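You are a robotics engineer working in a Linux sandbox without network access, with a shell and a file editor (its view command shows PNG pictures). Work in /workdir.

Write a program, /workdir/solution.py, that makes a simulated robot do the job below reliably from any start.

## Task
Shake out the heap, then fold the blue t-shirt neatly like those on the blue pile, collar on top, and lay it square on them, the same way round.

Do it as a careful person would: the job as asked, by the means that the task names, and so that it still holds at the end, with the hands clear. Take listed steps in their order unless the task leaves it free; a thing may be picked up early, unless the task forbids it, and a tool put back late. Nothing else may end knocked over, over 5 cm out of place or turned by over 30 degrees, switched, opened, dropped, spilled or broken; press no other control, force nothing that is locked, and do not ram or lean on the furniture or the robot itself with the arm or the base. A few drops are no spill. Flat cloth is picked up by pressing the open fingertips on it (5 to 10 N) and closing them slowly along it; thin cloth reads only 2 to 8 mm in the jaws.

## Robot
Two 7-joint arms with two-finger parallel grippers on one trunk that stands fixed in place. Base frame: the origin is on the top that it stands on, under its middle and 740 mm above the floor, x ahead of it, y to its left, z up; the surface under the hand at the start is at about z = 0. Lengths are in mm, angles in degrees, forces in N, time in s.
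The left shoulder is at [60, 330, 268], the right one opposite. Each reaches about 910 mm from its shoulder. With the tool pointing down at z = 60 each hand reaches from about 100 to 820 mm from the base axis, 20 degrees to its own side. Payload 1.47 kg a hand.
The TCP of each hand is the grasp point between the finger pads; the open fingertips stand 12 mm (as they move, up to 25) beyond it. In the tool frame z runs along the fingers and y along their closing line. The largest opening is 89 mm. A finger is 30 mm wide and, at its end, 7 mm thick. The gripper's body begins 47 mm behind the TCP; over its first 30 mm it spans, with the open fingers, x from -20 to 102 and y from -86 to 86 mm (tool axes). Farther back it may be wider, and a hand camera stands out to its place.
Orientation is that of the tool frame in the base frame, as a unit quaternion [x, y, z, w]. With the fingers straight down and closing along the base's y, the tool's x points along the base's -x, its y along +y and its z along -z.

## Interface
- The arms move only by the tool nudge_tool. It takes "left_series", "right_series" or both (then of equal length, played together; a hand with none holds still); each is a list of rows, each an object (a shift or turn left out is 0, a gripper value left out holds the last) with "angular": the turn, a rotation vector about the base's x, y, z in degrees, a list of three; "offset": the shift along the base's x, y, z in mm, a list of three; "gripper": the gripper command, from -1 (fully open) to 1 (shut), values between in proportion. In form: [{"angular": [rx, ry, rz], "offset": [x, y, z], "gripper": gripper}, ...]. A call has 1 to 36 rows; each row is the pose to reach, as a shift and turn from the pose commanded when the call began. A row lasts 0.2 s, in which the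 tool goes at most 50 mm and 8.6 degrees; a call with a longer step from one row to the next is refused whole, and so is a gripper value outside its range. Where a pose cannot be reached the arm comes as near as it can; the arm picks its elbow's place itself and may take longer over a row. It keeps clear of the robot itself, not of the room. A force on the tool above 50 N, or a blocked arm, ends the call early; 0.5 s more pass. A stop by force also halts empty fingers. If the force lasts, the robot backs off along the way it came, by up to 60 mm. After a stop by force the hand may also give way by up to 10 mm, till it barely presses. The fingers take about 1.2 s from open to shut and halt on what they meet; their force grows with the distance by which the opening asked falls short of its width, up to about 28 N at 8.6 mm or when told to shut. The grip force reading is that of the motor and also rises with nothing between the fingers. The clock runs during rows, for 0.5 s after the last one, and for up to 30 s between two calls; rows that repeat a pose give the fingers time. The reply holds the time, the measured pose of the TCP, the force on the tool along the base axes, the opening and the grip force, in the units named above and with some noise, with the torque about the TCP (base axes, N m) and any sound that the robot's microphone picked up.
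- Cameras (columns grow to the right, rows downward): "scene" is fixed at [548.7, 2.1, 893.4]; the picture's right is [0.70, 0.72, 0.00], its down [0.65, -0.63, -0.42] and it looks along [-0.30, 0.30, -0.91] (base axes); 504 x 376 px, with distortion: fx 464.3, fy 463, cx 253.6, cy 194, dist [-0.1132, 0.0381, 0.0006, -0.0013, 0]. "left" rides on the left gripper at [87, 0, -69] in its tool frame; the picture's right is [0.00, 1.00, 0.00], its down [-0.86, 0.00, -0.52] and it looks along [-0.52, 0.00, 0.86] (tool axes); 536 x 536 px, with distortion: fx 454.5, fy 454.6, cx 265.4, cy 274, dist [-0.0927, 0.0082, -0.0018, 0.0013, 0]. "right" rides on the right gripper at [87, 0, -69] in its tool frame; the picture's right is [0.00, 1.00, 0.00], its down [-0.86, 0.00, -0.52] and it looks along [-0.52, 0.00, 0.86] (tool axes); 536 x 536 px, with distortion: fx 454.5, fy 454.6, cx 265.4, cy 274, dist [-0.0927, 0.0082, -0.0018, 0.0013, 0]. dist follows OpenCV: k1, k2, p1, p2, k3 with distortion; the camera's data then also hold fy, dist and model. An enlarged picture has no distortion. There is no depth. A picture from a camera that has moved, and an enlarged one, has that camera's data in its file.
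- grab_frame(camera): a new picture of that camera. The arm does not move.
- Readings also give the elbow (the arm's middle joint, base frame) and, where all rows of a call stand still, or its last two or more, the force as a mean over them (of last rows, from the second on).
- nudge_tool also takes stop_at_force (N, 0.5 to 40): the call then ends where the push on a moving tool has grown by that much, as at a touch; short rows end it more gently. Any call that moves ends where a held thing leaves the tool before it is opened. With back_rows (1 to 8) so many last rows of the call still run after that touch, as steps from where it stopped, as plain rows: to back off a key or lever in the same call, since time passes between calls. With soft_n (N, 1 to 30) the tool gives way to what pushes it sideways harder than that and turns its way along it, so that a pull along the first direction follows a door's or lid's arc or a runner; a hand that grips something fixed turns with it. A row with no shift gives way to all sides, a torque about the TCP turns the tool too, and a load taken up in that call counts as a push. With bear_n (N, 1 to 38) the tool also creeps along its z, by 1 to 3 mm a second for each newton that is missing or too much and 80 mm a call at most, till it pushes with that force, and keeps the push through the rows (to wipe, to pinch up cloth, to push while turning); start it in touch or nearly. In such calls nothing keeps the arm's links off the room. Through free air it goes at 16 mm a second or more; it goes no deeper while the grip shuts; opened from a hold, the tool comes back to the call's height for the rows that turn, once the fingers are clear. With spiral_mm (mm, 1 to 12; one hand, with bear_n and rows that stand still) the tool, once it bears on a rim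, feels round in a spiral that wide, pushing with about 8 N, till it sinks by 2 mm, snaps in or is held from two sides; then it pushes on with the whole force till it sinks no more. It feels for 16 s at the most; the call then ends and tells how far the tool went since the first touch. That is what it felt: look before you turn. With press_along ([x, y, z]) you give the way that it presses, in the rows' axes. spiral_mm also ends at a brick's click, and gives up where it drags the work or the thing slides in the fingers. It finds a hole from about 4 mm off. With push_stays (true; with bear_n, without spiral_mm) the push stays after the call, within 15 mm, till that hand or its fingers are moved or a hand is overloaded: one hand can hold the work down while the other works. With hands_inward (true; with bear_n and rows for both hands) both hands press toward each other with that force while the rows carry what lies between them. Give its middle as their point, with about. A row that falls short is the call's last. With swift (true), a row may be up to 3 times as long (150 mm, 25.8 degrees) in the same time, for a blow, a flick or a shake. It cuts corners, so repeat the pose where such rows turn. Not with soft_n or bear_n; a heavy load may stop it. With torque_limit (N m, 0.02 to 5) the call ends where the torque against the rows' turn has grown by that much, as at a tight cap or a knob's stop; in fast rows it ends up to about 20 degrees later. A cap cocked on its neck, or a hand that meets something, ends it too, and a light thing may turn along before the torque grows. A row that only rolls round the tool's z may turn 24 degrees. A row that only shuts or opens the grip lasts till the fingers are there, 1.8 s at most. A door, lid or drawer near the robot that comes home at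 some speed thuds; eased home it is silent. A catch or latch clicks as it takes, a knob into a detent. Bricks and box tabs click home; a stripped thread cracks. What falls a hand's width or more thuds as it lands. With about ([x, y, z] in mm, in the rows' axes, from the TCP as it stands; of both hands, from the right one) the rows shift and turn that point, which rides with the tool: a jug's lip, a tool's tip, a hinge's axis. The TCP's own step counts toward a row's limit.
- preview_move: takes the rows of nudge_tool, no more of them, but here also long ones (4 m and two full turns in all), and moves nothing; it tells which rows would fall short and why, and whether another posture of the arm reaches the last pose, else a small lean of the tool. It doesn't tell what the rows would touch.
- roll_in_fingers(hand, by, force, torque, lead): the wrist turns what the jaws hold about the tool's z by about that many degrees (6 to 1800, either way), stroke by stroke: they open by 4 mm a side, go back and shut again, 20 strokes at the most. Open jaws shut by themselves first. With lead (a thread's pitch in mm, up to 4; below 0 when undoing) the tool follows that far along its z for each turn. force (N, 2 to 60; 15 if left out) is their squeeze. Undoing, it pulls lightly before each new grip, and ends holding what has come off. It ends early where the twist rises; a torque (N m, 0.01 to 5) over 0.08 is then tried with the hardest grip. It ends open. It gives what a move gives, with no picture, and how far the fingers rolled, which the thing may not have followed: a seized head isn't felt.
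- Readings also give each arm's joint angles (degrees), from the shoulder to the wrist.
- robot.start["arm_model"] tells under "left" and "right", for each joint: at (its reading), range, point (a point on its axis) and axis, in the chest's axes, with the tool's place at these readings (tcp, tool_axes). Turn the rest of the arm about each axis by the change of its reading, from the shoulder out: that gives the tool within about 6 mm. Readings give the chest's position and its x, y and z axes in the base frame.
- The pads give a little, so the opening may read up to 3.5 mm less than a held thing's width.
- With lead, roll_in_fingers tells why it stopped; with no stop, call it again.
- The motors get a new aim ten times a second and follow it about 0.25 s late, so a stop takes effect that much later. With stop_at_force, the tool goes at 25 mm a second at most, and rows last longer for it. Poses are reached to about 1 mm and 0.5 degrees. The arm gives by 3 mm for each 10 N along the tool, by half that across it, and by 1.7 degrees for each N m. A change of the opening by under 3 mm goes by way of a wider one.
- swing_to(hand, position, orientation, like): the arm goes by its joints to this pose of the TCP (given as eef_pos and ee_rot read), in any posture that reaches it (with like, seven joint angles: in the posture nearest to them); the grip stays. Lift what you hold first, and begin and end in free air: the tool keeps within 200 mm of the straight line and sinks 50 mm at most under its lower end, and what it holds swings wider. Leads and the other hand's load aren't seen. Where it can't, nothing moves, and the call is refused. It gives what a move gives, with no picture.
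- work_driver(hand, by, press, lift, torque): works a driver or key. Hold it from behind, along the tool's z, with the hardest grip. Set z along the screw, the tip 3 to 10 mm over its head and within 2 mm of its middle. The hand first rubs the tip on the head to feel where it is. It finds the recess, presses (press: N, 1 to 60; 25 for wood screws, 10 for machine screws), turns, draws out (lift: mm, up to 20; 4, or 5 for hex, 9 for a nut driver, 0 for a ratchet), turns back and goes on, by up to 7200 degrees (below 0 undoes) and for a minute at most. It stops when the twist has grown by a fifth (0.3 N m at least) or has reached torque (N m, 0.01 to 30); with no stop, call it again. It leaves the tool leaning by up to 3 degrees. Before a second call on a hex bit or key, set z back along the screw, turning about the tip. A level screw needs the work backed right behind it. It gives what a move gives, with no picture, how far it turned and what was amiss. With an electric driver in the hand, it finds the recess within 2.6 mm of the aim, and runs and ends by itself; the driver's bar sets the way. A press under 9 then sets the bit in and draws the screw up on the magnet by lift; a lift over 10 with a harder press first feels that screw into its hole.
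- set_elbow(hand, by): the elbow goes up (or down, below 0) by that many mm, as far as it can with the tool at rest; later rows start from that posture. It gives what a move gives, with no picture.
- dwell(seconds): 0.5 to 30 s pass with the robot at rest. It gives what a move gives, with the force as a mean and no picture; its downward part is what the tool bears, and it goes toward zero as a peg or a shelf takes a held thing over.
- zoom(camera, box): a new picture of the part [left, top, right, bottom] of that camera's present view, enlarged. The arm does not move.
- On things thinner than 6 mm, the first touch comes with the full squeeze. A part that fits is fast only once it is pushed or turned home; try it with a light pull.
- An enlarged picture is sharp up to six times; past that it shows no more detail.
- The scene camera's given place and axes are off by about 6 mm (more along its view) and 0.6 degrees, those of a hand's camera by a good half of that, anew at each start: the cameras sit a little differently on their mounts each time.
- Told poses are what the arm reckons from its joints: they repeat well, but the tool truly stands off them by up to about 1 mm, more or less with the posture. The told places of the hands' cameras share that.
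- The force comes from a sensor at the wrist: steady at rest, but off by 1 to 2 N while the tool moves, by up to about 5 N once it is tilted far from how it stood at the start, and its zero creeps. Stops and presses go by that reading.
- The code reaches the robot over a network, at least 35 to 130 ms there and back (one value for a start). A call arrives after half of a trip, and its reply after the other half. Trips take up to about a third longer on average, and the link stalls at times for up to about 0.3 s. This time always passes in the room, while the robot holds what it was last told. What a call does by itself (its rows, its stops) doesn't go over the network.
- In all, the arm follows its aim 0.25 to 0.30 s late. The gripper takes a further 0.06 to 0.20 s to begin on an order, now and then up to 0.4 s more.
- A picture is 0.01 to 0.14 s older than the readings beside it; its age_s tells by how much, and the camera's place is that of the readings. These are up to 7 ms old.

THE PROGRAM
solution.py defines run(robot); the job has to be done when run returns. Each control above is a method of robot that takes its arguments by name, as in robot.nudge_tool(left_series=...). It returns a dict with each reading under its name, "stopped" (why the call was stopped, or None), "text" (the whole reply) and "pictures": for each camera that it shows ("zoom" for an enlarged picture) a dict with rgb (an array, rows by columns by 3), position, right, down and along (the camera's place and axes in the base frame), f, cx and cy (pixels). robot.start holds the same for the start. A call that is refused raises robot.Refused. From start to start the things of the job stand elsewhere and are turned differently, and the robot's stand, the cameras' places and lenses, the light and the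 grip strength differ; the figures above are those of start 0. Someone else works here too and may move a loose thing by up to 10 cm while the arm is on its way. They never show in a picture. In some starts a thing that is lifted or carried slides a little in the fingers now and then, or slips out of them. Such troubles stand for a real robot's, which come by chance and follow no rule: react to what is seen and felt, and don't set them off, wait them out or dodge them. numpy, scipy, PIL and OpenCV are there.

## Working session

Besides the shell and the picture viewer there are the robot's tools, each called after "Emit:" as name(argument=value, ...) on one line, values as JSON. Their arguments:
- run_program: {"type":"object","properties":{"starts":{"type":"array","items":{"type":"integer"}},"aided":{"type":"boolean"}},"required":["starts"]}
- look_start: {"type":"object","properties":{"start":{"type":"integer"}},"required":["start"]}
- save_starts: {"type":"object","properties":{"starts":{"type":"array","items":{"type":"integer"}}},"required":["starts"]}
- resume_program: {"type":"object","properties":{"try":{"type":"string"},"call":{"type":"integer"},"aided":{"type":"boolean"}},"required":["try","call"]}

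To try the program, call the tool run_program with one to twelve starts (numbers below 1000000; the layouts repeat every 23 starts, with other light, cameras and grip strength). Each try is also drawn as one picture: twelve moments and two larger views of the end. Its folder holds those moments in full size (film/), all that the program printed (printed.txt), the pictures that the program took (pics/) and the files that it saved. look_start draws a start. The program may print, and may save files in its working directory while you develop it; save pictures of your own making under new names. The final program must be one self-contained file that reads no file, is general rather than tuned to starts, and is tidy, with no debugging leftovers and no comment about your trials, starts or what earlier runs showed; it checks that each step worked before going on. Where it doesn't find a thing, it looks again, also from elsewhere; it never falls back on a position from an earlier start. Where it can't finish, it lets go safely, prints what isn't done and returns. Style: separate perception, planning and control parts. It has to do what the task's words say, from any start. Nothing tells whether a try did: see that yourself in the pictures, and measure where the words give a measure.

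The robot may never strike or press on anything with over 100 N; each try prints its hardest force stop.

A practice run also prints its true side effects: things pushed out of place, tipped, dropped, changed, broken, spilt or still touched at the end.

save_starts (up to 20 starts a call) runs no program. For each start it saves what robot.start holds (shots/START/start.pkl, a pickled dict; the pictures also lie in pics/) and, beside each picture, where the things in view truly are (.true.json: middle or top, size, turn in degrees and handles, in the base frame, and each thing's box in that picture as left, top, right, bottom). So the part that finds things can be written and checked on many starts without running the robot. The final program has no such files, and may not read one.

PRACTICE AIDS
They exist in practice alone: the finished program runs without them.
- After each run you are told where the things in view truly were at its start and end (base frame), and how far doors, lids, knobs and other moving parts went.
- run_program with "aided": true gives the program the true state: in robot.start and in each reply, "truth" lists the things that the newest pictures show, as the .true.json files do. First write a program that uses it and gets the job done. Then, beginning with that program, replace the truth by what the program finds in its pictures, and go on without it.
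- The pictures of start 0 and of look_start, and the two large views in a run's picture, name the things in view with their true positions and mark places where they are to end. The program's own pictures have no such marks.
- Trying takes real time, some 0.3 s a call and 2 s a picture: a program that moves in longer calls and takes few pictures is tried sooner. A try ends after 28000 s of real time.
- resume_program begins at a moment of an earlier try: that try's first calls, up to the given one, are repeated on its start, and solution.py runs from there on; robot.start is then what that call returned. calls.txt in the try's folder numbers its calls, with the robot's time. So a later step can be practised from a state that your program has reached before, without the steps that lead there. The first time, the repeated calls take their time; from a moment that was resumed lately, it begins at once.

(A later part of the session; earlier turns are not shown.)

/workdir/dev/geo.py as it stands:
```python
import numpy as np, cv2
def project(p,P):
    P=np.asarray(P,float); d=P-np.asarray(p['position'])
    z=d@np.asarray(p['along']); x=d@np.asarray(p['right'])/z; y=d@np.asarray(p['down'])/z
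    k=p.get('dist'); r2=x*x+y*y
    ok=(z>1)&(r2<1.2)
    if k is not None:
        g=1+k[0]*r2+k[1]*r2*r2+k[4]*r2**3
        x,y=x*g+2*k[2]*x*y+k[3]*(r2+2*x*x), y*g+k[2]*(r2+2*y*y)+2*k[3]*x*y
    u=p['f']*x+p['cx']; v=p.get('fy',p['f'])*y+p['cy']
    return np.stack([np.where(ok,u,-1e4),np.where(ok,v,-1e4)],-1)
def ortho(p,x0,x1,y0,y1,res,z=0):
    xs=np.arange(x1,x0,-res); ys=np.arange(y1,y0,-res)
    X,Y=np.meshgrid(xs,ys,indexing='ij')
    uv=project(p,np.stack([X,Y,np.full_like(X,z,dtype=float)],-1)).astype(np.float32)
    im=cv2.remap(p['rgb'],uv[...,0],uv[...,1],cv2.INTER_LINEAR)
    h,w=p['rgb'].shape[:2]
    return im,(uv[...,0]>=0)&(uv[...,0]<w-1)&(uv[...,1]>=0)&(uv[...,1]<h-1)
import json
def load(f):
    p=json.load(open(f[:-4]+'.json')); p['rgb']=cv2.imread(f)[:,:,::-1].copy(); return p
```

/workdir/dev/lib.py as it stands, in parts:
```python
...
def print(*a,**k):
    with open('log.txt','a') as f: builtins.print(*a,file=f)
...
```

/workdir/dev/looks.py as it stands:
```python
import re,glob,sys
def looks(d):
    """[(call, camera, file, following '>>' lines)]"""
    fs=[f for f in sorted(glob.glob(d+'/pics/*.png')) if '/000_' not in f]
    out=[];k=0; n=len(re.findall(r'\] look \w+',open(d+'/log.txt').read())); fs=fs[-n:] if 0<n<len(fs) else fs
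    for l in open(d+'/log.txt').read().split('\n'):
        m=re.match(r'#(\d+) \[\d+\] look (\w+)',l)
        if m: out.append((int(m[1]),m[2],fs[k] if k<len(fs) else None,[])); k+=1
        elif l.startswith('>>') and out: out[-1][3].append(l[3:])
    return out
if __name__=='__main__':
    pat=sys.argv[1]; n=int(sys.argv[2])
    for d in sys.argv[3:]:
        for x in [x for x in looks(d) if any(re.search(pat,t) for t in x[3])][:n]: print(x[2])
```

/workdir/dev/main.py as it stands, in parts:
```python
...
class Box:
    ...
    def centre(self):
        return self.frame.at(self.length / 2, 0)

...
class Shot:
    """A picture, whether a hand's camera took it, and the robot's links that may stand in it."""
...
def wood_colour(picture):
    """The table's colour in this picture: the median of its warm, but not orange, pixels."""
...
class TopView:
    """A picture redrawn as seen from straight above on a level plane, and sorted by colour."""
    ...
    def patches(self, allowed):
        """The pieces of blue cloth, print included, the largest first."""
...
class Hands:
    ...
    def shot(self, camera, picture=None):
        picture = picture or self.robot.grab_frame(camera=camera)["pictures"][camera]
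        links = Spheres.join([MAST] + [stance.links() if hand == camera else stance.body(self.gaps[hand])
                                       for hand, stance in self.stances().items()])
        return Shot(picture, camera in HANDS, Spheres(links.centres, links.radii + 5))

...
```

View /workdir/view/a.png

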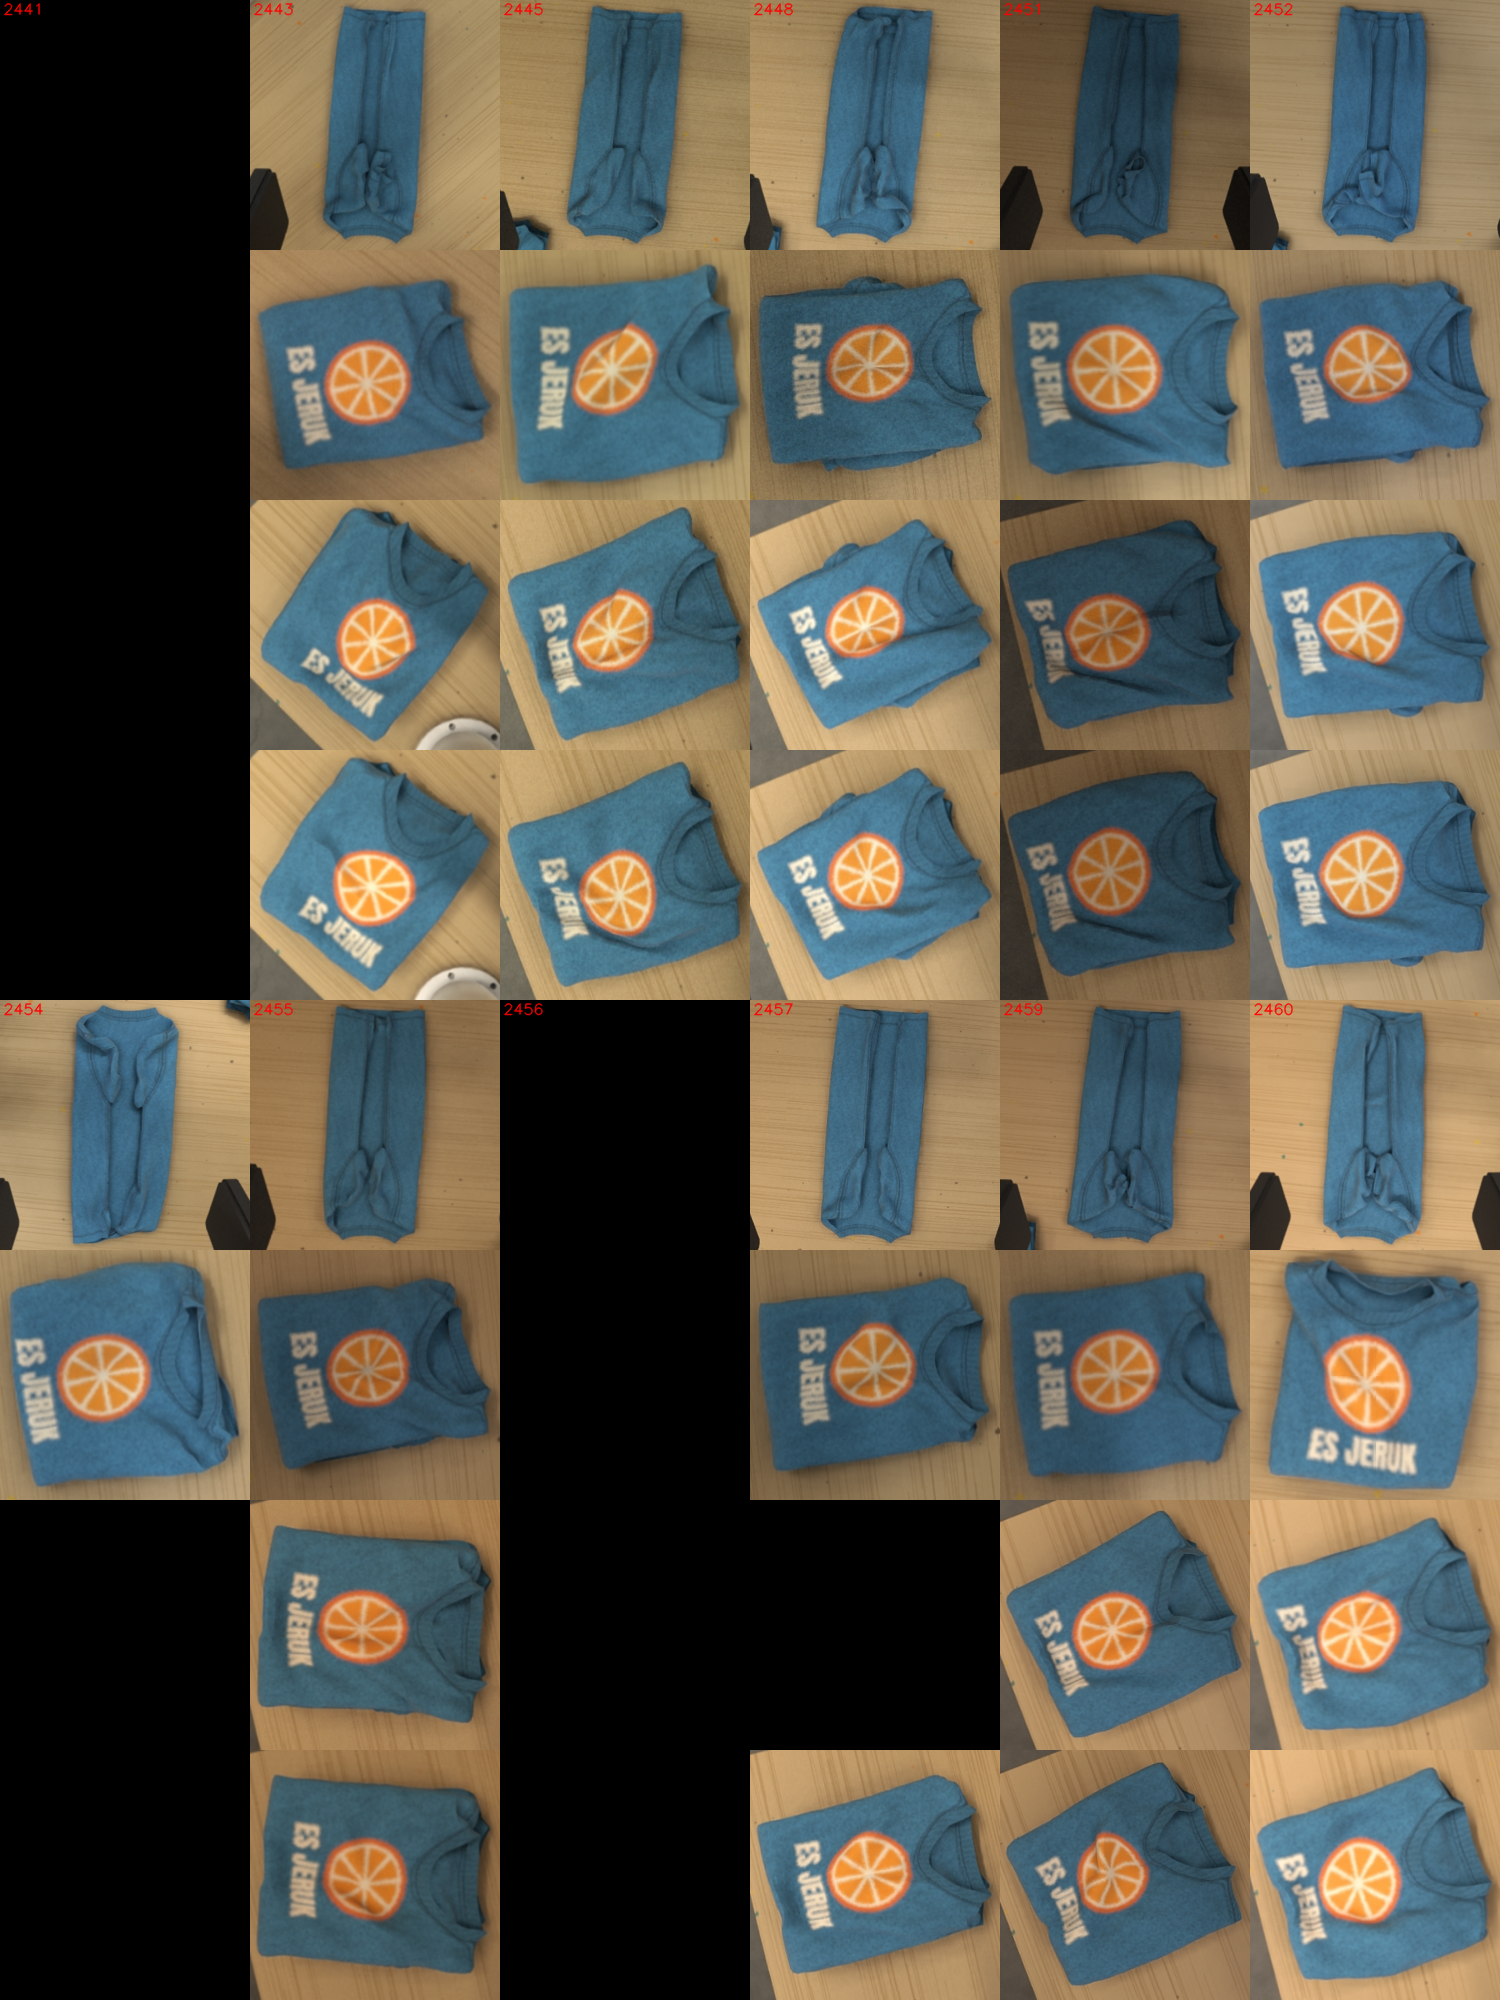

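```bash
cd /workdir/dev; head -42 ../runs/043_start2456/log.txt | cut -c1-200; ls ../runs/043_start2456/pics/*.png | head -24; cat mont.py | head -20
```

```text
   T {'centre': [457.0, 147.0, 36.0], 'corners': [[424.0, 255.0, 9.0], [423.0, 35.0, 5.0], [478.0, 36.0, 17.0], [482.0, 264.0, 6.0]], 'top_z': 125.0, 'own_corners': [[399.0, 201.0, 2.0], [459.0, 160.0
   P ([307.0, 440.0, 31.0], -143.0)
#1 [2] look scene
#2 [3] look left
#3 [4] look right
#4 [7] t=3.5 swing   l[410, 502, 287] g88.7 F1 r[390, 35, 318] g88.7 F0 l dq1 [-59, -19, 28, 124, 9, 73, 25] 
#5 [9] look left
#6 [11] t=6.7 swing   l[411, 501, 287] g88.7 F0 r[390, 35, 318] g88.7 F0 l dq4 [-53, -18, 24, 124, 8, 73, -93] 
#7 [19] look left
#8 [22] t=10.0 swing   l[411, 501, 287] g88.7 F0 r[390, 35, 318] g88.7 F0 r dq0 [42, 2, 5, 99, 0, 78, -12] 
#9 [23] look right
#10 [26] t=13.2 swing   l[411, 501, 287] g88.7 F0 r[390, 35, 318] g88.7 F0 r dq1 [42, 2, 5, 99, 0, 78, 108] 
#11 [29] look right
>> table [(46, 750), (-135, 1500), (136, 240), (-44, 558)] 1
#12 [36] t=18.3 swing   l[276, 419, 376] g88.7 F1 r[390, 35, 318] g88.7 F0 l dq0 [-21, -76, 0, 152, 0, 73, 0] 
#13 [38] look left
#14 [40] t=19.8 nudge 3  l[367, 348, 375] g88.7 F1 r[390, 35, 318] g88.7 F0 
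#15 [41] look left
>> Setback: the pile could not be measured
#16 [42] look scene
#17 [44] look left
#18 [45] look right
#19 [48] t=23.4 swing   l[367, 348, 375] g88.7 F1 r[390, 35, 318] g88.7 F1 l dq0 [-20, -59, 15, 146, 7, 62, -107] 
#20 [50] look left
#21 [55] t=28.9 swing   l[368, 348, 375] g88.7 F1 r[390, 35, 318] g88.7 F0 l dq1 [-20, -60, 15, 146, 7, 62, 131] 
#22 [57] look left
#23 [60] t=32.2 swing   l[367, 348, 375] g88.7 F1 r[389, 36, 317] g88.7 F0 r dq4 [39, 2, 9, 99, 0, 78, -11] 
#24 [61] look right
#25 [64] t=35.5 swing   l[367, 348, 375] g88.7 F1 r[390, 35, 318] g88.7 F1 r dq7 [35, 2, 12, 99, 0, 77, -131] 
#26 [66] look right
>> table [(45, 750), (-135, 1500), (135, 240), (-45, 558)] 1
#27 [71] t=39.8 swing   l[260, 675, 239] g88.7 F1 r[390, 35, 318] g88.7 F0 l dq1 [-58, -13, -1, 129, 0, 64, 132] 
#28 [73] t=41.4 swing   l[260, 675, 240] g88.7 F0 r[375, 215, 240] g88.7 F0 r dq3 [58, 33, 2, 69, -1, 78, -130] 
>> Setback: the pile is not in sight
#29 [75] look scene
#30 [76] look left
#31 [78] look right
#32 [81] t=45.6 swing   l[260, 675, 240] g88.7 F1 r[375, 215, 239] g88.7 F0 l dq1 [-59, -13, 0, 129, 0, 64, 12] 
#33 [84] look left
#34 [87] t=48.9 swing   l[260, 675, 239] g88.7 F0 r[375, 215, 239] g88.7 F1 l dq2 [-56, -13, -3, 129, 0, 64, -107] 
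#35 [89] look left
#36 [92] t=52.1 swing   l[260, 675, 239] g88.7 F0 r[375, 215, 240] g88.7 F0 r dq0 [57, 32, 3, 69, -1, 77, -10] 
../runs/043_start2456/pics/000_left.png
../runs/043_start2456/pics/000_right.png
../runs/043_start2456/pics/000_scene.png
../runs/043_start2456/pics/001_scene.png
../runs/043_start2456/pics/002_left.png
../runs/043_start2456/pics/003_right.png
../runs/043_start2456/pics/005_left.png
../runs/043_start2456/pics/008_left.png
../runs/043_start2456/pics/010_right.png
../runs/043_start2456/pics/013_right.png
../runs/043_start2456/pics/016_left.png
../runs/043_start2456/pics/018_left.png
../runs/043_start2456/pics/019_scene.png
../runs/043_start2456/pics/020_left.png
../runs/043_start2456/pics/021_right.png
../runs/043_start2456/pics/023_left.png
../runs/043_start2456/pics/026_left.png
../runs/043_start2456/pics/028_right.png
../runs/043_start2456/pics/031_right.png
../runs/043_start2456/pics/035_scene.png
../runs/043_start2456/pics/036_left.png
../runs/043_start2456/pics/037_right.png
../runs/043_start2456/pics/039_left.png
../runs/043_start2456/pics/042_left.png
import cv2,numpy as np,sys,glob
# usage: mont.py out cols size files...
out,cols,size=sys.argv[1],int(sys.argv[2]),int(sys.argv[3])
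ims=[]
for f in sys.argv[4:]:
    im=cv2.imread(f); s=size/max(im.shape[:2]); im=cv2.resize(im,None,fx=s,fy=s,interpolation=cv2.INTER_AREA if s<1 else cv2.INTER_CUBIC)
    ims.append((f,im))
H=max(i.shape[0] for f,i in ims); W=max(i.shape[1] for f,i in ims); T=[]
for f,im in ims:
    c=np.zeros((H,W,3),np.uint8); c[:im.shape[0],:im.shape[1]]=im
    p=f.split('/'); cv2.putText(c,(p[1].split('start')[-1]+' ' if len(p)>2 else '')+p[-1][:-4],(3,14),0,0.5,(0,0,255),1,cv2.LINE_AA); T.append(c)
while len(T)%cols: T.append(np.zeros_like(T[0]))
cv2.imwrite(out,np.vstack([np.hstack(T[i:i+cols]) for i in range(0,len(T),cols)]))
```

```bash
cd /workdir; P=runs/043_start2456/pics; python3 dev/mont.py view/a.png 4 330 $P/00[1258]*.png $P/01[68]*.png $P/02[036]*.png $P/03[69]*.png $P/042*.png; cd dev; python3 - <<'E'
from main import *
from geo import load
P='/workdir/runs/043_start2456/pics/'
for f in('016_left','018_left'):
    for h in (30,):
        v=TopView(Shot(load(P+f+'.png'),True),(307,440),220,h,1.5)
        print(f,[(round(p.area),p.whole,len(p.emblem),len(p.lettering),p.centre.round()) for p in v.patches(v.seen|True)],wood_colour(v.shot.picture))
E
```

```text
016_left [(36718, True, 3316, 1127, array([304., 444.])), (5175, False, 0, 0, array([450., 242.]))] [204. 159. 105.]
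018_left [(26860, False, 0, 510, array([321., 431.])), (4576, False, 0, 0, array([455., 240.]))] [211. 164. 109.]
```

View /workdir/view/a.png

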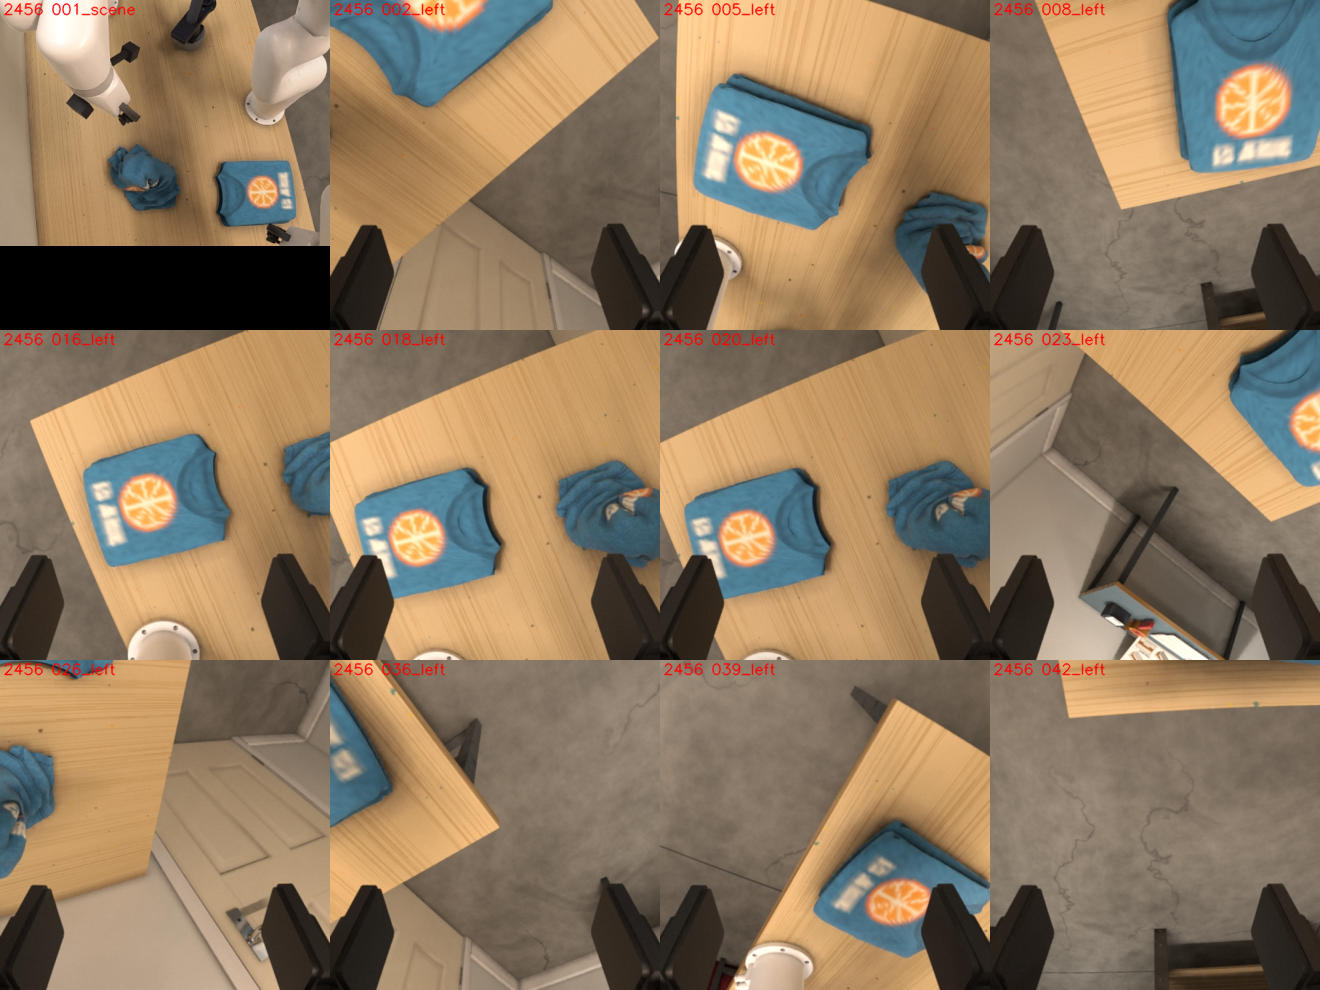

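```bash
cd /workdir/dev; cat seq.py | head -20; python3 seq.py 250 043_start2454 2>&1 | tail -3; grep ">>" ../runs/043_start2454/log.txt | grep -v "plan\|pinch" | cut -c1-200
```

```text
"""seq.py size run.. : crops of all the looks that were followed by a report"""
import sys,glob,re; sys.path.insert(0,'/workdir/dev')
from looks import looks
import cv2,numpy as np
S=int(sys.argv[1]); out=[]
for r in sys.argv[2:]:
  for d in sorted(glob.glob(f'/workdir/runs/{r}*')):
    for x in looks(d):
        tag=[t.split()[0] for t in x[3] if re.match(r'\s*(spread|sleeves|side:|half:|transfer:|inspect|look:)',t)]
        if not tag or not x[2]: continue
        im=cv2.imread(x[2]); hsv=cv2.cvtColor(im,cv2.COLOR_BGR2HSV); m=((hsv[...,0]>90)&(hsv[...,0]<115)&(hsv[...,1]>90)).astype(np.uint8)
        if m.sum()<50: continue
        k,lab,st,c=cv2.connectedComponentsWithStats(m); i=1+np.argmax(st[1:,4]); cx,cy=st[i,0]+st[i,2]/2,st[i,1]+st[i,3]/2; h=int(max(st[i,2:4])/2+14)
        y=cv2.resize(cv2.getRectSubPix(im,(2*h,2*h),(cx,cy)),(S,S),interpolation=cv2.INTER_AREA); cv2.putText(y,f'{d[-4:]} #{x[0]} {tag[-1]}',(3,14),0,.45,(0,0,255),1,cv2.LINE_AA); out.append(y)
w=min(1500//S,len(out))
while len(out)%w: out.append(out[0]*0)
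cv2.imwrite('/workdir/view/a.png',np.vstack([np.hstack(out[i:i+w]) for i in range(0,len(out),w)]))
>> table [(46, 750), (-135, 1500), (136, 240), (-44, 552)] 1
>> pile [343. 475.] 138.4 217 177 32
>> places 0 [([243.0, 295.0], np.float64(322.5), 23), ([586.0, -25.0], np.float64(157.5), 6), ([223.0, 237.0], np.float64(315.0), 14)] [0.0, 0.0]
>> spread: area 28 hem None print True
>> spread: area 96 hem 306 print True
>> spread: area 132 hem 303 print False
>>   flat? length 409 misfit 4.5 Frame(origin=array([235.08650652, 211.74400226]), angle=np.float64(-44.96741499877112))
>> side: misfit 4.5 Frame(origin=array([235.16865748, 211.88097627]), angle=np.float64(-44.99362625340416))
>> sleeves [[122.0, 207.0], [104.0, -221.0]]
>> side: misfit 3.1 Frame(origin=array([243.82483014, 204.89122678]), angle=np.float64(-45.450354805616485))
>> sleeves []
>> side: misfit 3.1 Frame(origin=array([243.82468966, 204.89123663]), angle=np.float64(-45.45033971871965))
>> side: misfit 1.5 Frame(origin=array([238.57733959, 208.61244711]), angle=np.float64(-41.48822309176853))
>> half: strip 424 182 out 16 [(60, 94, 91), (130, 92, 90), (200, 90, 92), (300, 87, 89), (400, 69, 84)]
>> pile [342. 475.] 138.8 217 178 32
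>> transfer: none
>> Starting over: the last fold went awry.
>> places 0 [([243.0, 295.0], np.float64(322.5), 23), ([586.0, -25.0], np.float64(157.5), 6), ([223.0, 237.0], np.float64(315.0), 14)] [0.0, 0.0]
>> spread: area 40 hem None print True
>> Setback: stopped in row 12 (right hand): the held thing left the tool; the commanded pose is now the measured one
>> spread: area 30 hem None print True
>> spread: area 90 hem 292 print False
>> spread: area 93 hem None print True
>> spread: area 70 hem 304 print False
>> spread: area 66 hem 291 print False
>>   flat? length 252 misfit 45.3 Frame(origin=array([568.62176547, -68.69869264]), angle=np.float64(-226.1661849934186))
>> spread: area 95 hem None print True
>> spread: area 108 hem 310 print False
>> Not done: the shirt does not lie neatly folded on the pile.
```

View /workdir/view/a.png

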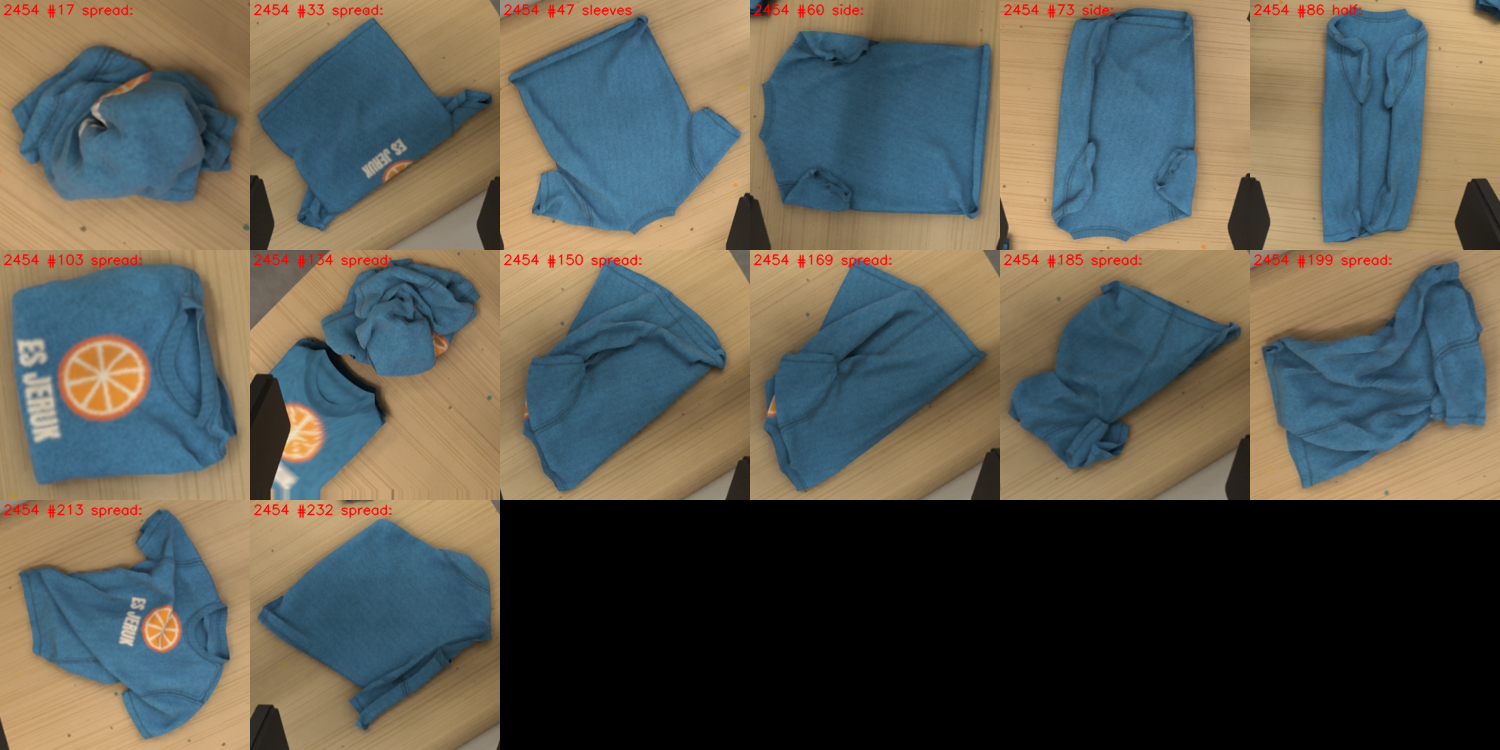

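```bash
cd /workdir/dev; grep -v "plan ()\|look" ../runs/043_start2441/log.txt | cut -c1-190 | sed -n '7,125p' | grep -v "^   T"; python3 seq.py 300 043_start2441
```

```text
>> table [(44, 462), (-136, 330), (134, 1494), (-47, 846)] 1
#12 [28] t=18.4 swing   l[390, -12, 373] g88.8 F0 r[568, -189, 375] g88.8 F0 r dq0 [22, -9, 0, 112, -23, 54, 48] 
#14 [32] t=19.9 nudge 3  l[390, -12, 374] g88.8 F1 r[679, -222, 376] g88.8 F0 
>> pile [ 627. -219.] 35.0 217 177 37
>> places 0 [([586.0, -195.0], np.float64(202.5), 15), ([94.0, -385.0], np.float64(22.5), -7), ([265.0, -277.0], np.float64(52.5), -29)] [0.0, 0.0]
#16 [41] t=25.7 swing   l[390, -12, 373] g88.8 F0 r[368, -319, 555] g88.8 F0 r dq5 [22, -11, 3, 76, -32, 126, 104] 
>> spread: area 27 hem None print True
>>   plan ('left', 'right') (0, 0) -30
>>   plan ('left', 'right') (0, 0) -30
>>   plan ('left', 'right') (0, 0) -43
>>   plan ('left', 'right') (0, 0) -55
>>   plan ('left', 'right') (0, 0) -9
>>   plan ('left', 'right') (0, 0) -9
>>   plan ('right',) (0,) 38
#18 [67] t=38.5 nudge 1  l[390, -12, 373] g88.8 F0 r[368, -319, 555] g34.0 F0 
#19 [70] t=40.8 swing   l[390, -12, 374] g88.8 F0 r[481, -382, 169] g34.0 F1 r dq6 [0, -4, -6, 131, 0, 52, 80] 
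#21 [91] t=42.5 nudge 4  l[390, -11, 373] g88.8 F0 r[481, -381, 30] g34.0 F2 
#22 [144] t=45.4 nudge 9 ['bear_n'] l[390, -12, 373] g88.8 F0 r[482, -381, 29] g2.0 F5 
>> pinch {'right': 2.0}
#23 [165] t=46.6 nudge 3  l[390, -12, 373] g88.8 F1 r[481, -382, 52] g34.0 F0 
#24 [179] t=47.4 nudge 1  l[390, -12, 373] g88.8 F0 r[475, -381, 30] g34.0 F3 
#25 [228] t=49.8 nudge 9 ['bear_n'] l[390, -12, 373] g88.8 F0 r[475, -382, 30] g3.2 F6 
>> pinch {'right': 3.2}
#26 [313] t=52.6 nudge 7  l[390, -12, 373] g88.8 F0 r[508, -163, 34] g3.2 F3 
#27 [357] t=56.2 nudge 6  l[390, -12, 373] g88.8 F0 r[508, -162, 164] g30.0 F0 
#28 [360] t=58.7 swing   l[390, -11, 373] g88.8 F1 r[548, -506, 240] g30.0 F0 r dq2 [-18, 8, -1, 104, 0, 66, 109] 
#29 [363] t=62.4 swing   l[383, -236, 375] g88.8 F0 r[548, -506, 240] g30.0 F0 l dq1 [54, 15, 0, 83, 21, 57, -44] 
   P ([665.0, -205.0, 31.0], 96.0)
>> spread: area 41 hem None print True
>>   plan ('left', 'right') (0, 180) 9
#31 [368] t=65.9 nudge 1  l[383, -235, 375] g34.0 F0 r[548, -508, 239] g34.0 F0 
#32 [371] t=68.3 swing   l[499, -123, 169] g34.0 F0 r[548, -507, 240] g34.0 F0 l dq2 [16, 41, 42, 77, -28, 71, 36] 
#33 [374] t=71.2 swing   l[499, -123, 169] g34.0 F0 r[348, -428, 169] g34.0 F0 r dq2 [-32, -29, 13, 154, 8, 55, 0] 
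#36 [386] t=73.0 nudge 4  l[498, -123, 29] g34.0 F0 r[348, -427, 30] g34.0 F0 
#37 [440] t=75.4 nudge 9 ['bear_n'] l[499, -124, 28] g4.4 F6 r[350, -428, 26] g2.4 F7 
>> pinch {'left': 4.4, 'right': 2.4}
#38 [512] t=78.5 nudge 12  l[285, -69, 445] g4.4 F5 r[460, -492, 446] g2.4 F5 
#39 [558] t=80.0 nudge 3 ['stop_at_force'] l[280, -59, 446] g2.0 F0 r[463, -504, 447] g2.0 F0 J[14.4, -1.8, 44.8, 82.0, 1.6, 99.4, 83.4][-25.5, -2.6, 2.3, 83.3, -0.3, 99.5, -47.4] ["stopped 
#40 [619] t=83.5 nudge 12 ['swift'] l[282, -60, 448] g0.0 F1 r[464, -505, 448] g2.0 F1 
#41 [700] t=87.9 nudge 15  l[105, -132, 33] g0.0 F0 r[290, -577, 34] g2.0 F0 
#42 [746] t=90.9 nudge 6  l[105, -132, 165] g30.0 F0 r[290, -577, 164] g30.0 F0 
#43 [761] t=93.5 swing   l[168, -173, 385] g30.0 F1 r[291, -577, 164] g30.0 F0 l dq2 [56, -16, 20, 118, 3, 46, 111] 
#44 [762] t=94.9 swing   l[109, 43, 239] g30.0 F0 r[291, -577, 164] g30.0 F0 l dq2 [77, -37, 2, 147, 1, 69, 111] 
#45 [765] t=97.8 swing   l[109, 44, 239] g30.0 F1 r[288, -383, 556] g30.0 F0 r dq3 [-48, -34, -1, 96, 34, 120, -87] 
#46 [767] t=99.4 nudge 1  l[109, 44, 239] g30.0 F1 r[288, -383, 556] g88.4 F0 
>> spread: area 31 hem None print False
>>   plan ('right',) (180,) 76
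#48 [786] t=110.9 nudge 1  l[109, 44, 239] g30.0 F1 r[288, -383, 556] g33.6 F0 
#49 [789] t=113.1 swing   l[109, 44, 239] g30.0 F0 r[559, -489, 168] g33.6 F0 r dq0 [-17, 13, 0, 109, 0, 56, -123] 
#51 [813] t=114.9 nudge 4  l[109, 44, 239] g30.0 F0 r[560, -490, 31] g33.6 F3 
#52 [869] t=117.3 nudge 9 ['bear_n'] l[109, 44, 239] g30.0 F0 r[559, -490, 28] g0.0 F4 
>> pinch {'right': 0.0}
#53 [898] t=118.5 nudge 3  l[109, 44, 239] g30.0 F0 r[559, -489, 53] g34.0 F0 
#54 [914] t=119.3 nudge 1  l[109, 44, 239] g30.0 F0 r[553, -492, 32] g34.0 F1 
#55 [971] t=121.8 nudge 9 ['bear_n'] l[109, 44, 239] g30.0 F0 r[553, -492, 27] g0.8 F4 
>> pinch {'right': 0.8}
#56 [999] t=123.0 nudge 3  l[109, 44, 239] g30.0 F0 r[552, -491, 52] g34.0 F0 
#57 [1017] t=123.8 nudge 1  l[109, 44, 239] g30.0 F1 r[547, -494, 32] g34.0 F4 
#58 [1056] t=126.2 nudge 9 ['bear_n'] l[109, 44, 239] g30.0 F0 r[546, -494, 28] g2.4 F5 
>> pinch {'right': 2.4}
#59 [1080] t=128.2 nudge 7  l[109, 44, 239] g30.0 F1 r[540, -271, 37] g2.0 F9 
#60 [1109] t=131.5 nudge 6  l[109, 44, 239] g30.0 F1 r[538, -271, 160] g30.0 F1 
#61 [1114] t=136.6 swing   l[109, 44, 239] g30.0 F0 r[420, -359, 475] g30.0 F0 r dq3 [12, -10, 2, 90, -29, 111, 108] 
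#62 [1115] t=138.4 nudge 1  l[109, 44, 239] g30.0 F0 r[420, -359, 475] g88.8 F0 
>> spread: area 27 hem None print False
>>   plan ('right',) (0,) 46
#64 [1135] t=151.6 nudge 1  l[109, 44, 239] g30.0 F1 r[420, -359, 475] g34.4 F0 
#65 [1138] t=154.7 swing   l[109, 44, 239] g30.0 F0 r[486, -282, 168] g34.4 F0 r dq9 [15, -3, -9, 131, 0, 52, -4] 
   P ([676.0, -201.0, 31.0], 96.0)
#67 [1149] t=156.2 nudge 4  l[109, 44, 239] g30.0 F1 r[489, -282, 37] g35.6 F11 
#68 [1183] t=158.6 nudge 9 ['bear_n'] l[109, 44, 239] g30.0 F0 r[487, -280, 37] g2.4 F5 
>> pinch {'right': 2.4}
#69 [1202] t=160.6 nudge 7  l[109, 44, 239] g30.0 F0 r[414, -71, 36] g2.4 F5 
#70 [1235] t=164.1 nudge 6  l[109, 44, 239] g30.0 F0 r[413, -73, 162] g30.0 F1 
#71 [1240] t=166.9 swing   l[109, 44, 239] g30.0 F0 r[474, -273, 376] g30.0 F0 r dq3 [21, -5, 2, 101, -28, 95, 112] 
#72 [1241] t=168.5 nudge 1  l[109, 44, 239] g30.0 F0 r[474, -272, 375] g88.8 F0 
>> spread: area 27 hem None print False
>>   plan ('left', 'right') (0, 180) 8
#74 [1245] t=171.7 nudge 1  l[109, 44, 240] g34.0 F0 r[474, -272, 375] g34.0 F0 
#75 [1247] t=173.9 swing   l[416, -69, 169] g34.0 F1 r[475, -272, 375] g34.0 F0 l dq0 [7, 21, 45, 106, -17, 59, 61] 
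#76 [1250] t=177.0 swing   l[416, -69, 169] g34.0 F0 r[427, -333, 169] g34.0 F0 r dq1 [-14, -15, 14, 143, 4, 52, -5] 
#79 [1258] t=178.7 nudge 4  l[417, -72, 34] g34.8 F9 r[429, -333, 30] g34.0 F0 
#80 [1290] t=181.1 nudge 9 ['bear_n'] l[416, -70, 32] g2.0 F5 r[429, -333, 28] g3.2 F5 
>> pinch {'left': 2.0, 'right': 3.2}
#81 [1306] t=182.3 nudge 3  l[415, -67, 52] g34.0 F0 r[429, -333, 28] g3.2 F5 
#82 [1315] t=183.1 nudge 1  l[417, -78, 34] g34.4 F5 r[429, -333, 28] g3.2 F5 
#83 [1343] t=185.5 nudge 9 ['bear_n'] l[416, -78, 30] g0.4 F4 r[429, -333, 28] g3.2 F5 
>> pinch {'left': 0.4}
#84 [1356] t=186.8 nudge 3  l[416, -74, 52] g33.6 F1 r[429, -333, 28] g3.2 F5 
#85 [1363] t=187.7 nudge 1  l[417, -85, 33] g34.0 F6 r[429, -333, 28] g3.2 F5 
#86 [1388] t=190.1 nudge 9 ['bear_n'] l[417, -85, 29] g0.0 F5 r[429, -333, 28] g3.2 F5 
>> pinch {'left': 0.0}
>> Setback: the fingers got no hold of the cloth
#87 [1395] t=190.9 nudge 1  l[417, -85, 29] g0.0 F5 r[429, -333, 28] g3.2 F5 
#88 [1415] t=193.1 nudge 1  l[417, -85, 30] g34.0 F2 r[430, -333, 28] g34.0 F0 
#89 [1425] t=194.5 nudge 4  l[416, -83, 161] g34.0 F1 r[427, -333, 160] g34.0 F0 
#93 [1432] t=198.0 swing   l[417, -82, 161] g34.0 F1 r[428, -333, 160] g34.0 F0 l dq0 [13, 22, 40, 104, -16, 58, -57] 
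#95 [1436] t=201.0 swing   l[417, -83, 161] g34.0 F0 r[428, -333, 160] g34.0 F0 l dq1 [13, 23, 41, 104, -17, 58, -164] 
#97 [1440] t=204.3 swing   l[417, -83, 161] g34.0 F1 r[427, -333, 160] g34.0 F0 r dq1 [-15, -14, 14, 143, 4, 50, 113] 
#99 [1446] t=209.9 swing   l[417, -83, 161] g34.0 F0 r[427, -333, 159] g34.0 F0 r dq3 [-11, -14, 11, 143, 3, 50, -125] 
#101 [1452] t=214.8 swing   l[408, -179, 376] g34.0 F1 r[427, -333, 159] g34.0 F0 l dq13 [43, 4, 12, 99, -1, 45, 1] 
#102 [1454] t=216.9 swing   l[408, -179, 376] g34.0 F0 r[367, -585, 239] g34.0 F0 r dq2 [-38, -13, -1, 129, 0, 64, -124] 
#103 [1455] t=218.5 nudge 1  l[408, -179, 376] g88.8 F0 r[367, -586, 239] g34.0 F0 
>> spread: area 23 hem None print False
>>   plan ('left', 'right') (0, 180) 10
#105 [1458] t=220.8 nudge 1  l[408, -179, 376] g34.0 F0 r[367, -586, 239] g34.0 F0 
#106 [1459] t=222.8 swing   l[420, -98, 169] g34.0 F1 r[367, -586, 239] g34.0 F0 l dq1 [12, 26, 44, 99, -20, 61, 65] 
#107 [1462] t=226.6 swing   l[420, -98, 169] g34.0 F1 r[426, -338, 168] g34.0 F0 r dq2 [-30, -17, 28, 143, 10, 53, -11] 
#110 [1470] t=228.3 nudge 4  l[421, -101, 34] g34.8 F8 r[426, -339, 31] g34.0 F0 
#111 [1496] t=230.7 nudge 9 ['bear_n'] l[421, -100, 32] g3.2 F6 r[427, -339, 27] g3.2 F5 
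>> pinch {'left': 3.2, 'right': 3.2}
#112 [1527] t=234.0 nudge 11  l[304, -117, 448] g4.4 F14 r[440, -442, 446] g2.8 F14 
#113 [1536] t=235.3 nudge 5 ['stop_at_force'] l[302, -116, 451] g4.0 F13 r[439, -440, 445] g2.8 F13 J[25.6, 14.5, 45.9, 66.2, -10.3, 101.7, 91.2][-32.6, -11.0, 13.4, 91.9, 3.4, 100.0, -43.1]
#114 [1565] t=238.3 nudge 12 ['swift'] l[306, -121, 450] g4.0 F13 r[439, -445, 450] g2.8 F14 
```

View /workdir/runs/043_start2441/film.png

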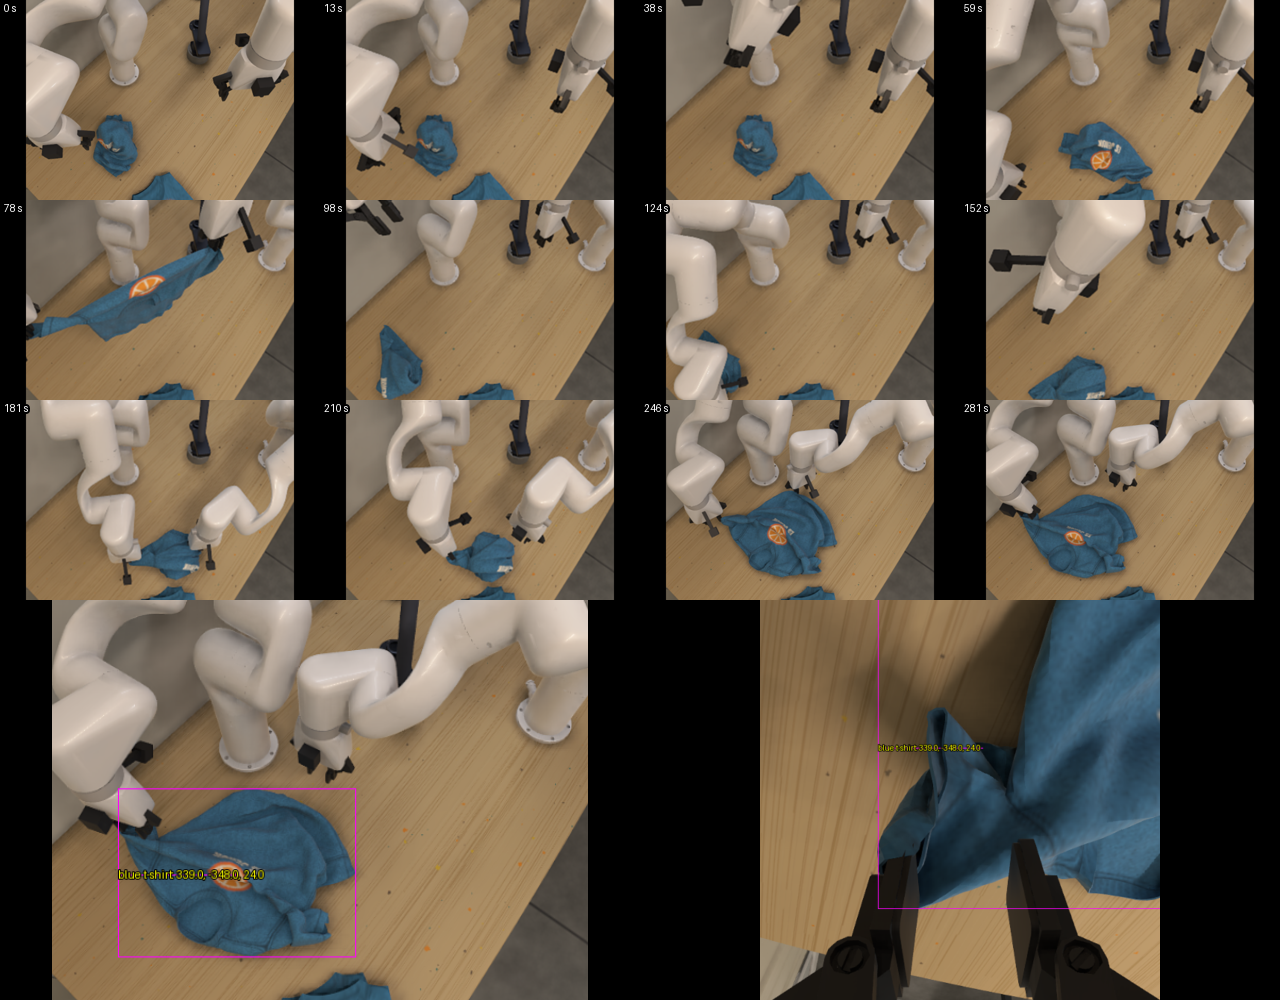

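```bash
cd /workdir/dev; grep -v "plan ()\|look" ../runs/043_start2441/log.txt | grep -A16 "^#114" | cut -c1-420 | grep -v "^   T"; grep -A12 "inspect" ../runs/043_start2457/log.txt | cut -c1-200 | head -30
```

```text
#114 [1565] t=238.3 nudge 12 ['swift'] l[306, -121, 450] g4.0 F13 r[439, -445, 450] g2.8 F14 
#115 [1591] t=242.0 nudge 15  l[163, -183, 74] g3.6 F12 r[280, -512, 56] g2.8 F12 J[40.1, 28.7, 41.4, 114.3, -25.7, 46.2, 119.6][-41.6, -14.7, 2.4, 165.3, 0.9, 29.8, -62.5] ['left hand out of reach, approached as far as the arm can: row 14 (row 14: the arm would meet the other arm; short by 18.0 mm and 0.0 degrees)']
>> Setback: the left hand fell short of its goal
#116 [1597] t=242.8 nudge 1  l[163, -184, 45] g3.6 F12 r[280, -512, 44] g2.4 F12 
#117 [1608] t=244.7 nudge 1  l[163, -184, 44] g33.6 F0 r[280, -512, 44] g33.6 F0 
#118 [1612] t=245.6 nudge 3  l[163, -184, 44] g33.6 F1 r[283, -517, 87] g33.6 F1 J[42.4, 32.1, 38.4, 114.4, -28.6, 43.0, 121.4][-41.3, -20.6, 1.8, 163.6, 0.3, 36.6, -62.0] ['left hand out of reach, approached as far as the arm can: row 1 (row 1: the arm would meet the other arm; short by 36.0 mm and 1.0 degrees)']
>> Setback: the left hand fell short of its goal
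#122 [1637] t=249.0 swing   l[164, -185, 44] g33.6 F0 r[283, -517, 88] g33.6 F0 l dq0 [42, 32, 38, 114, -28, 43, 1] 
#124 [1657] t=252.3 swing   l[163, -185, 44] g33.6 F1 r[283, -517, 88] g33.6 F0 l dq2 [40, 33, 40, 114, -30, 43, -117] 
#126 [1678] t=255.5 swing   l[163, -185, 44] g33.6 F0 r[284, -518, 88] g33.6 F0 r dq1 [-41, -20, 2, 163, 0, 36, 57] 
#128 swing_to REFUSED it found no way there; nothing moved
>> inspect: box 239 173 -1.5 s -5.0 24.0 t -3.0 -3.0 emblem [127.  -5.] 6775 slack 8 skew -4
>> Starting over: it hangs over the pile's edge.
#121 [1547] t=227.7 swing   l[453, 573, 376] g88.9 F0 r[332, -230, 240] g88.9 F0 l dq1 [-30, -25, 0, 129, 0, 45, 0] 
#122 [1548] look left
>> places 144 [([207.0, 331.0], np.float64(330.0), 48), ([621.0, 211.0], np.float64(172.5), 31), ([223.0, 237.0], np.float64(315.0), 14)] [0.0, 0.0]
>>   plan () () -999
>> Setback: the pile is out of reach
#123 [1552] t=231.2 swing   l[453, 573, 376] g88.9 F1 r[332, -230, 240] g88.9 F0 l dq1 [-30, -25, 0, 129, 0, 45, 0] 
#124 [1554] look left
>>   plan () () -999
>> Setback: the pile is out of reach
#125 [1555] t=232.6 swing   l[453, 573, 376] g88.9 F1 r[332, -230, 240] g88.9 F0 l dq1 [-30, -25, 0, 129, 0, 45, 0] 
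#126 [1556] look left
```

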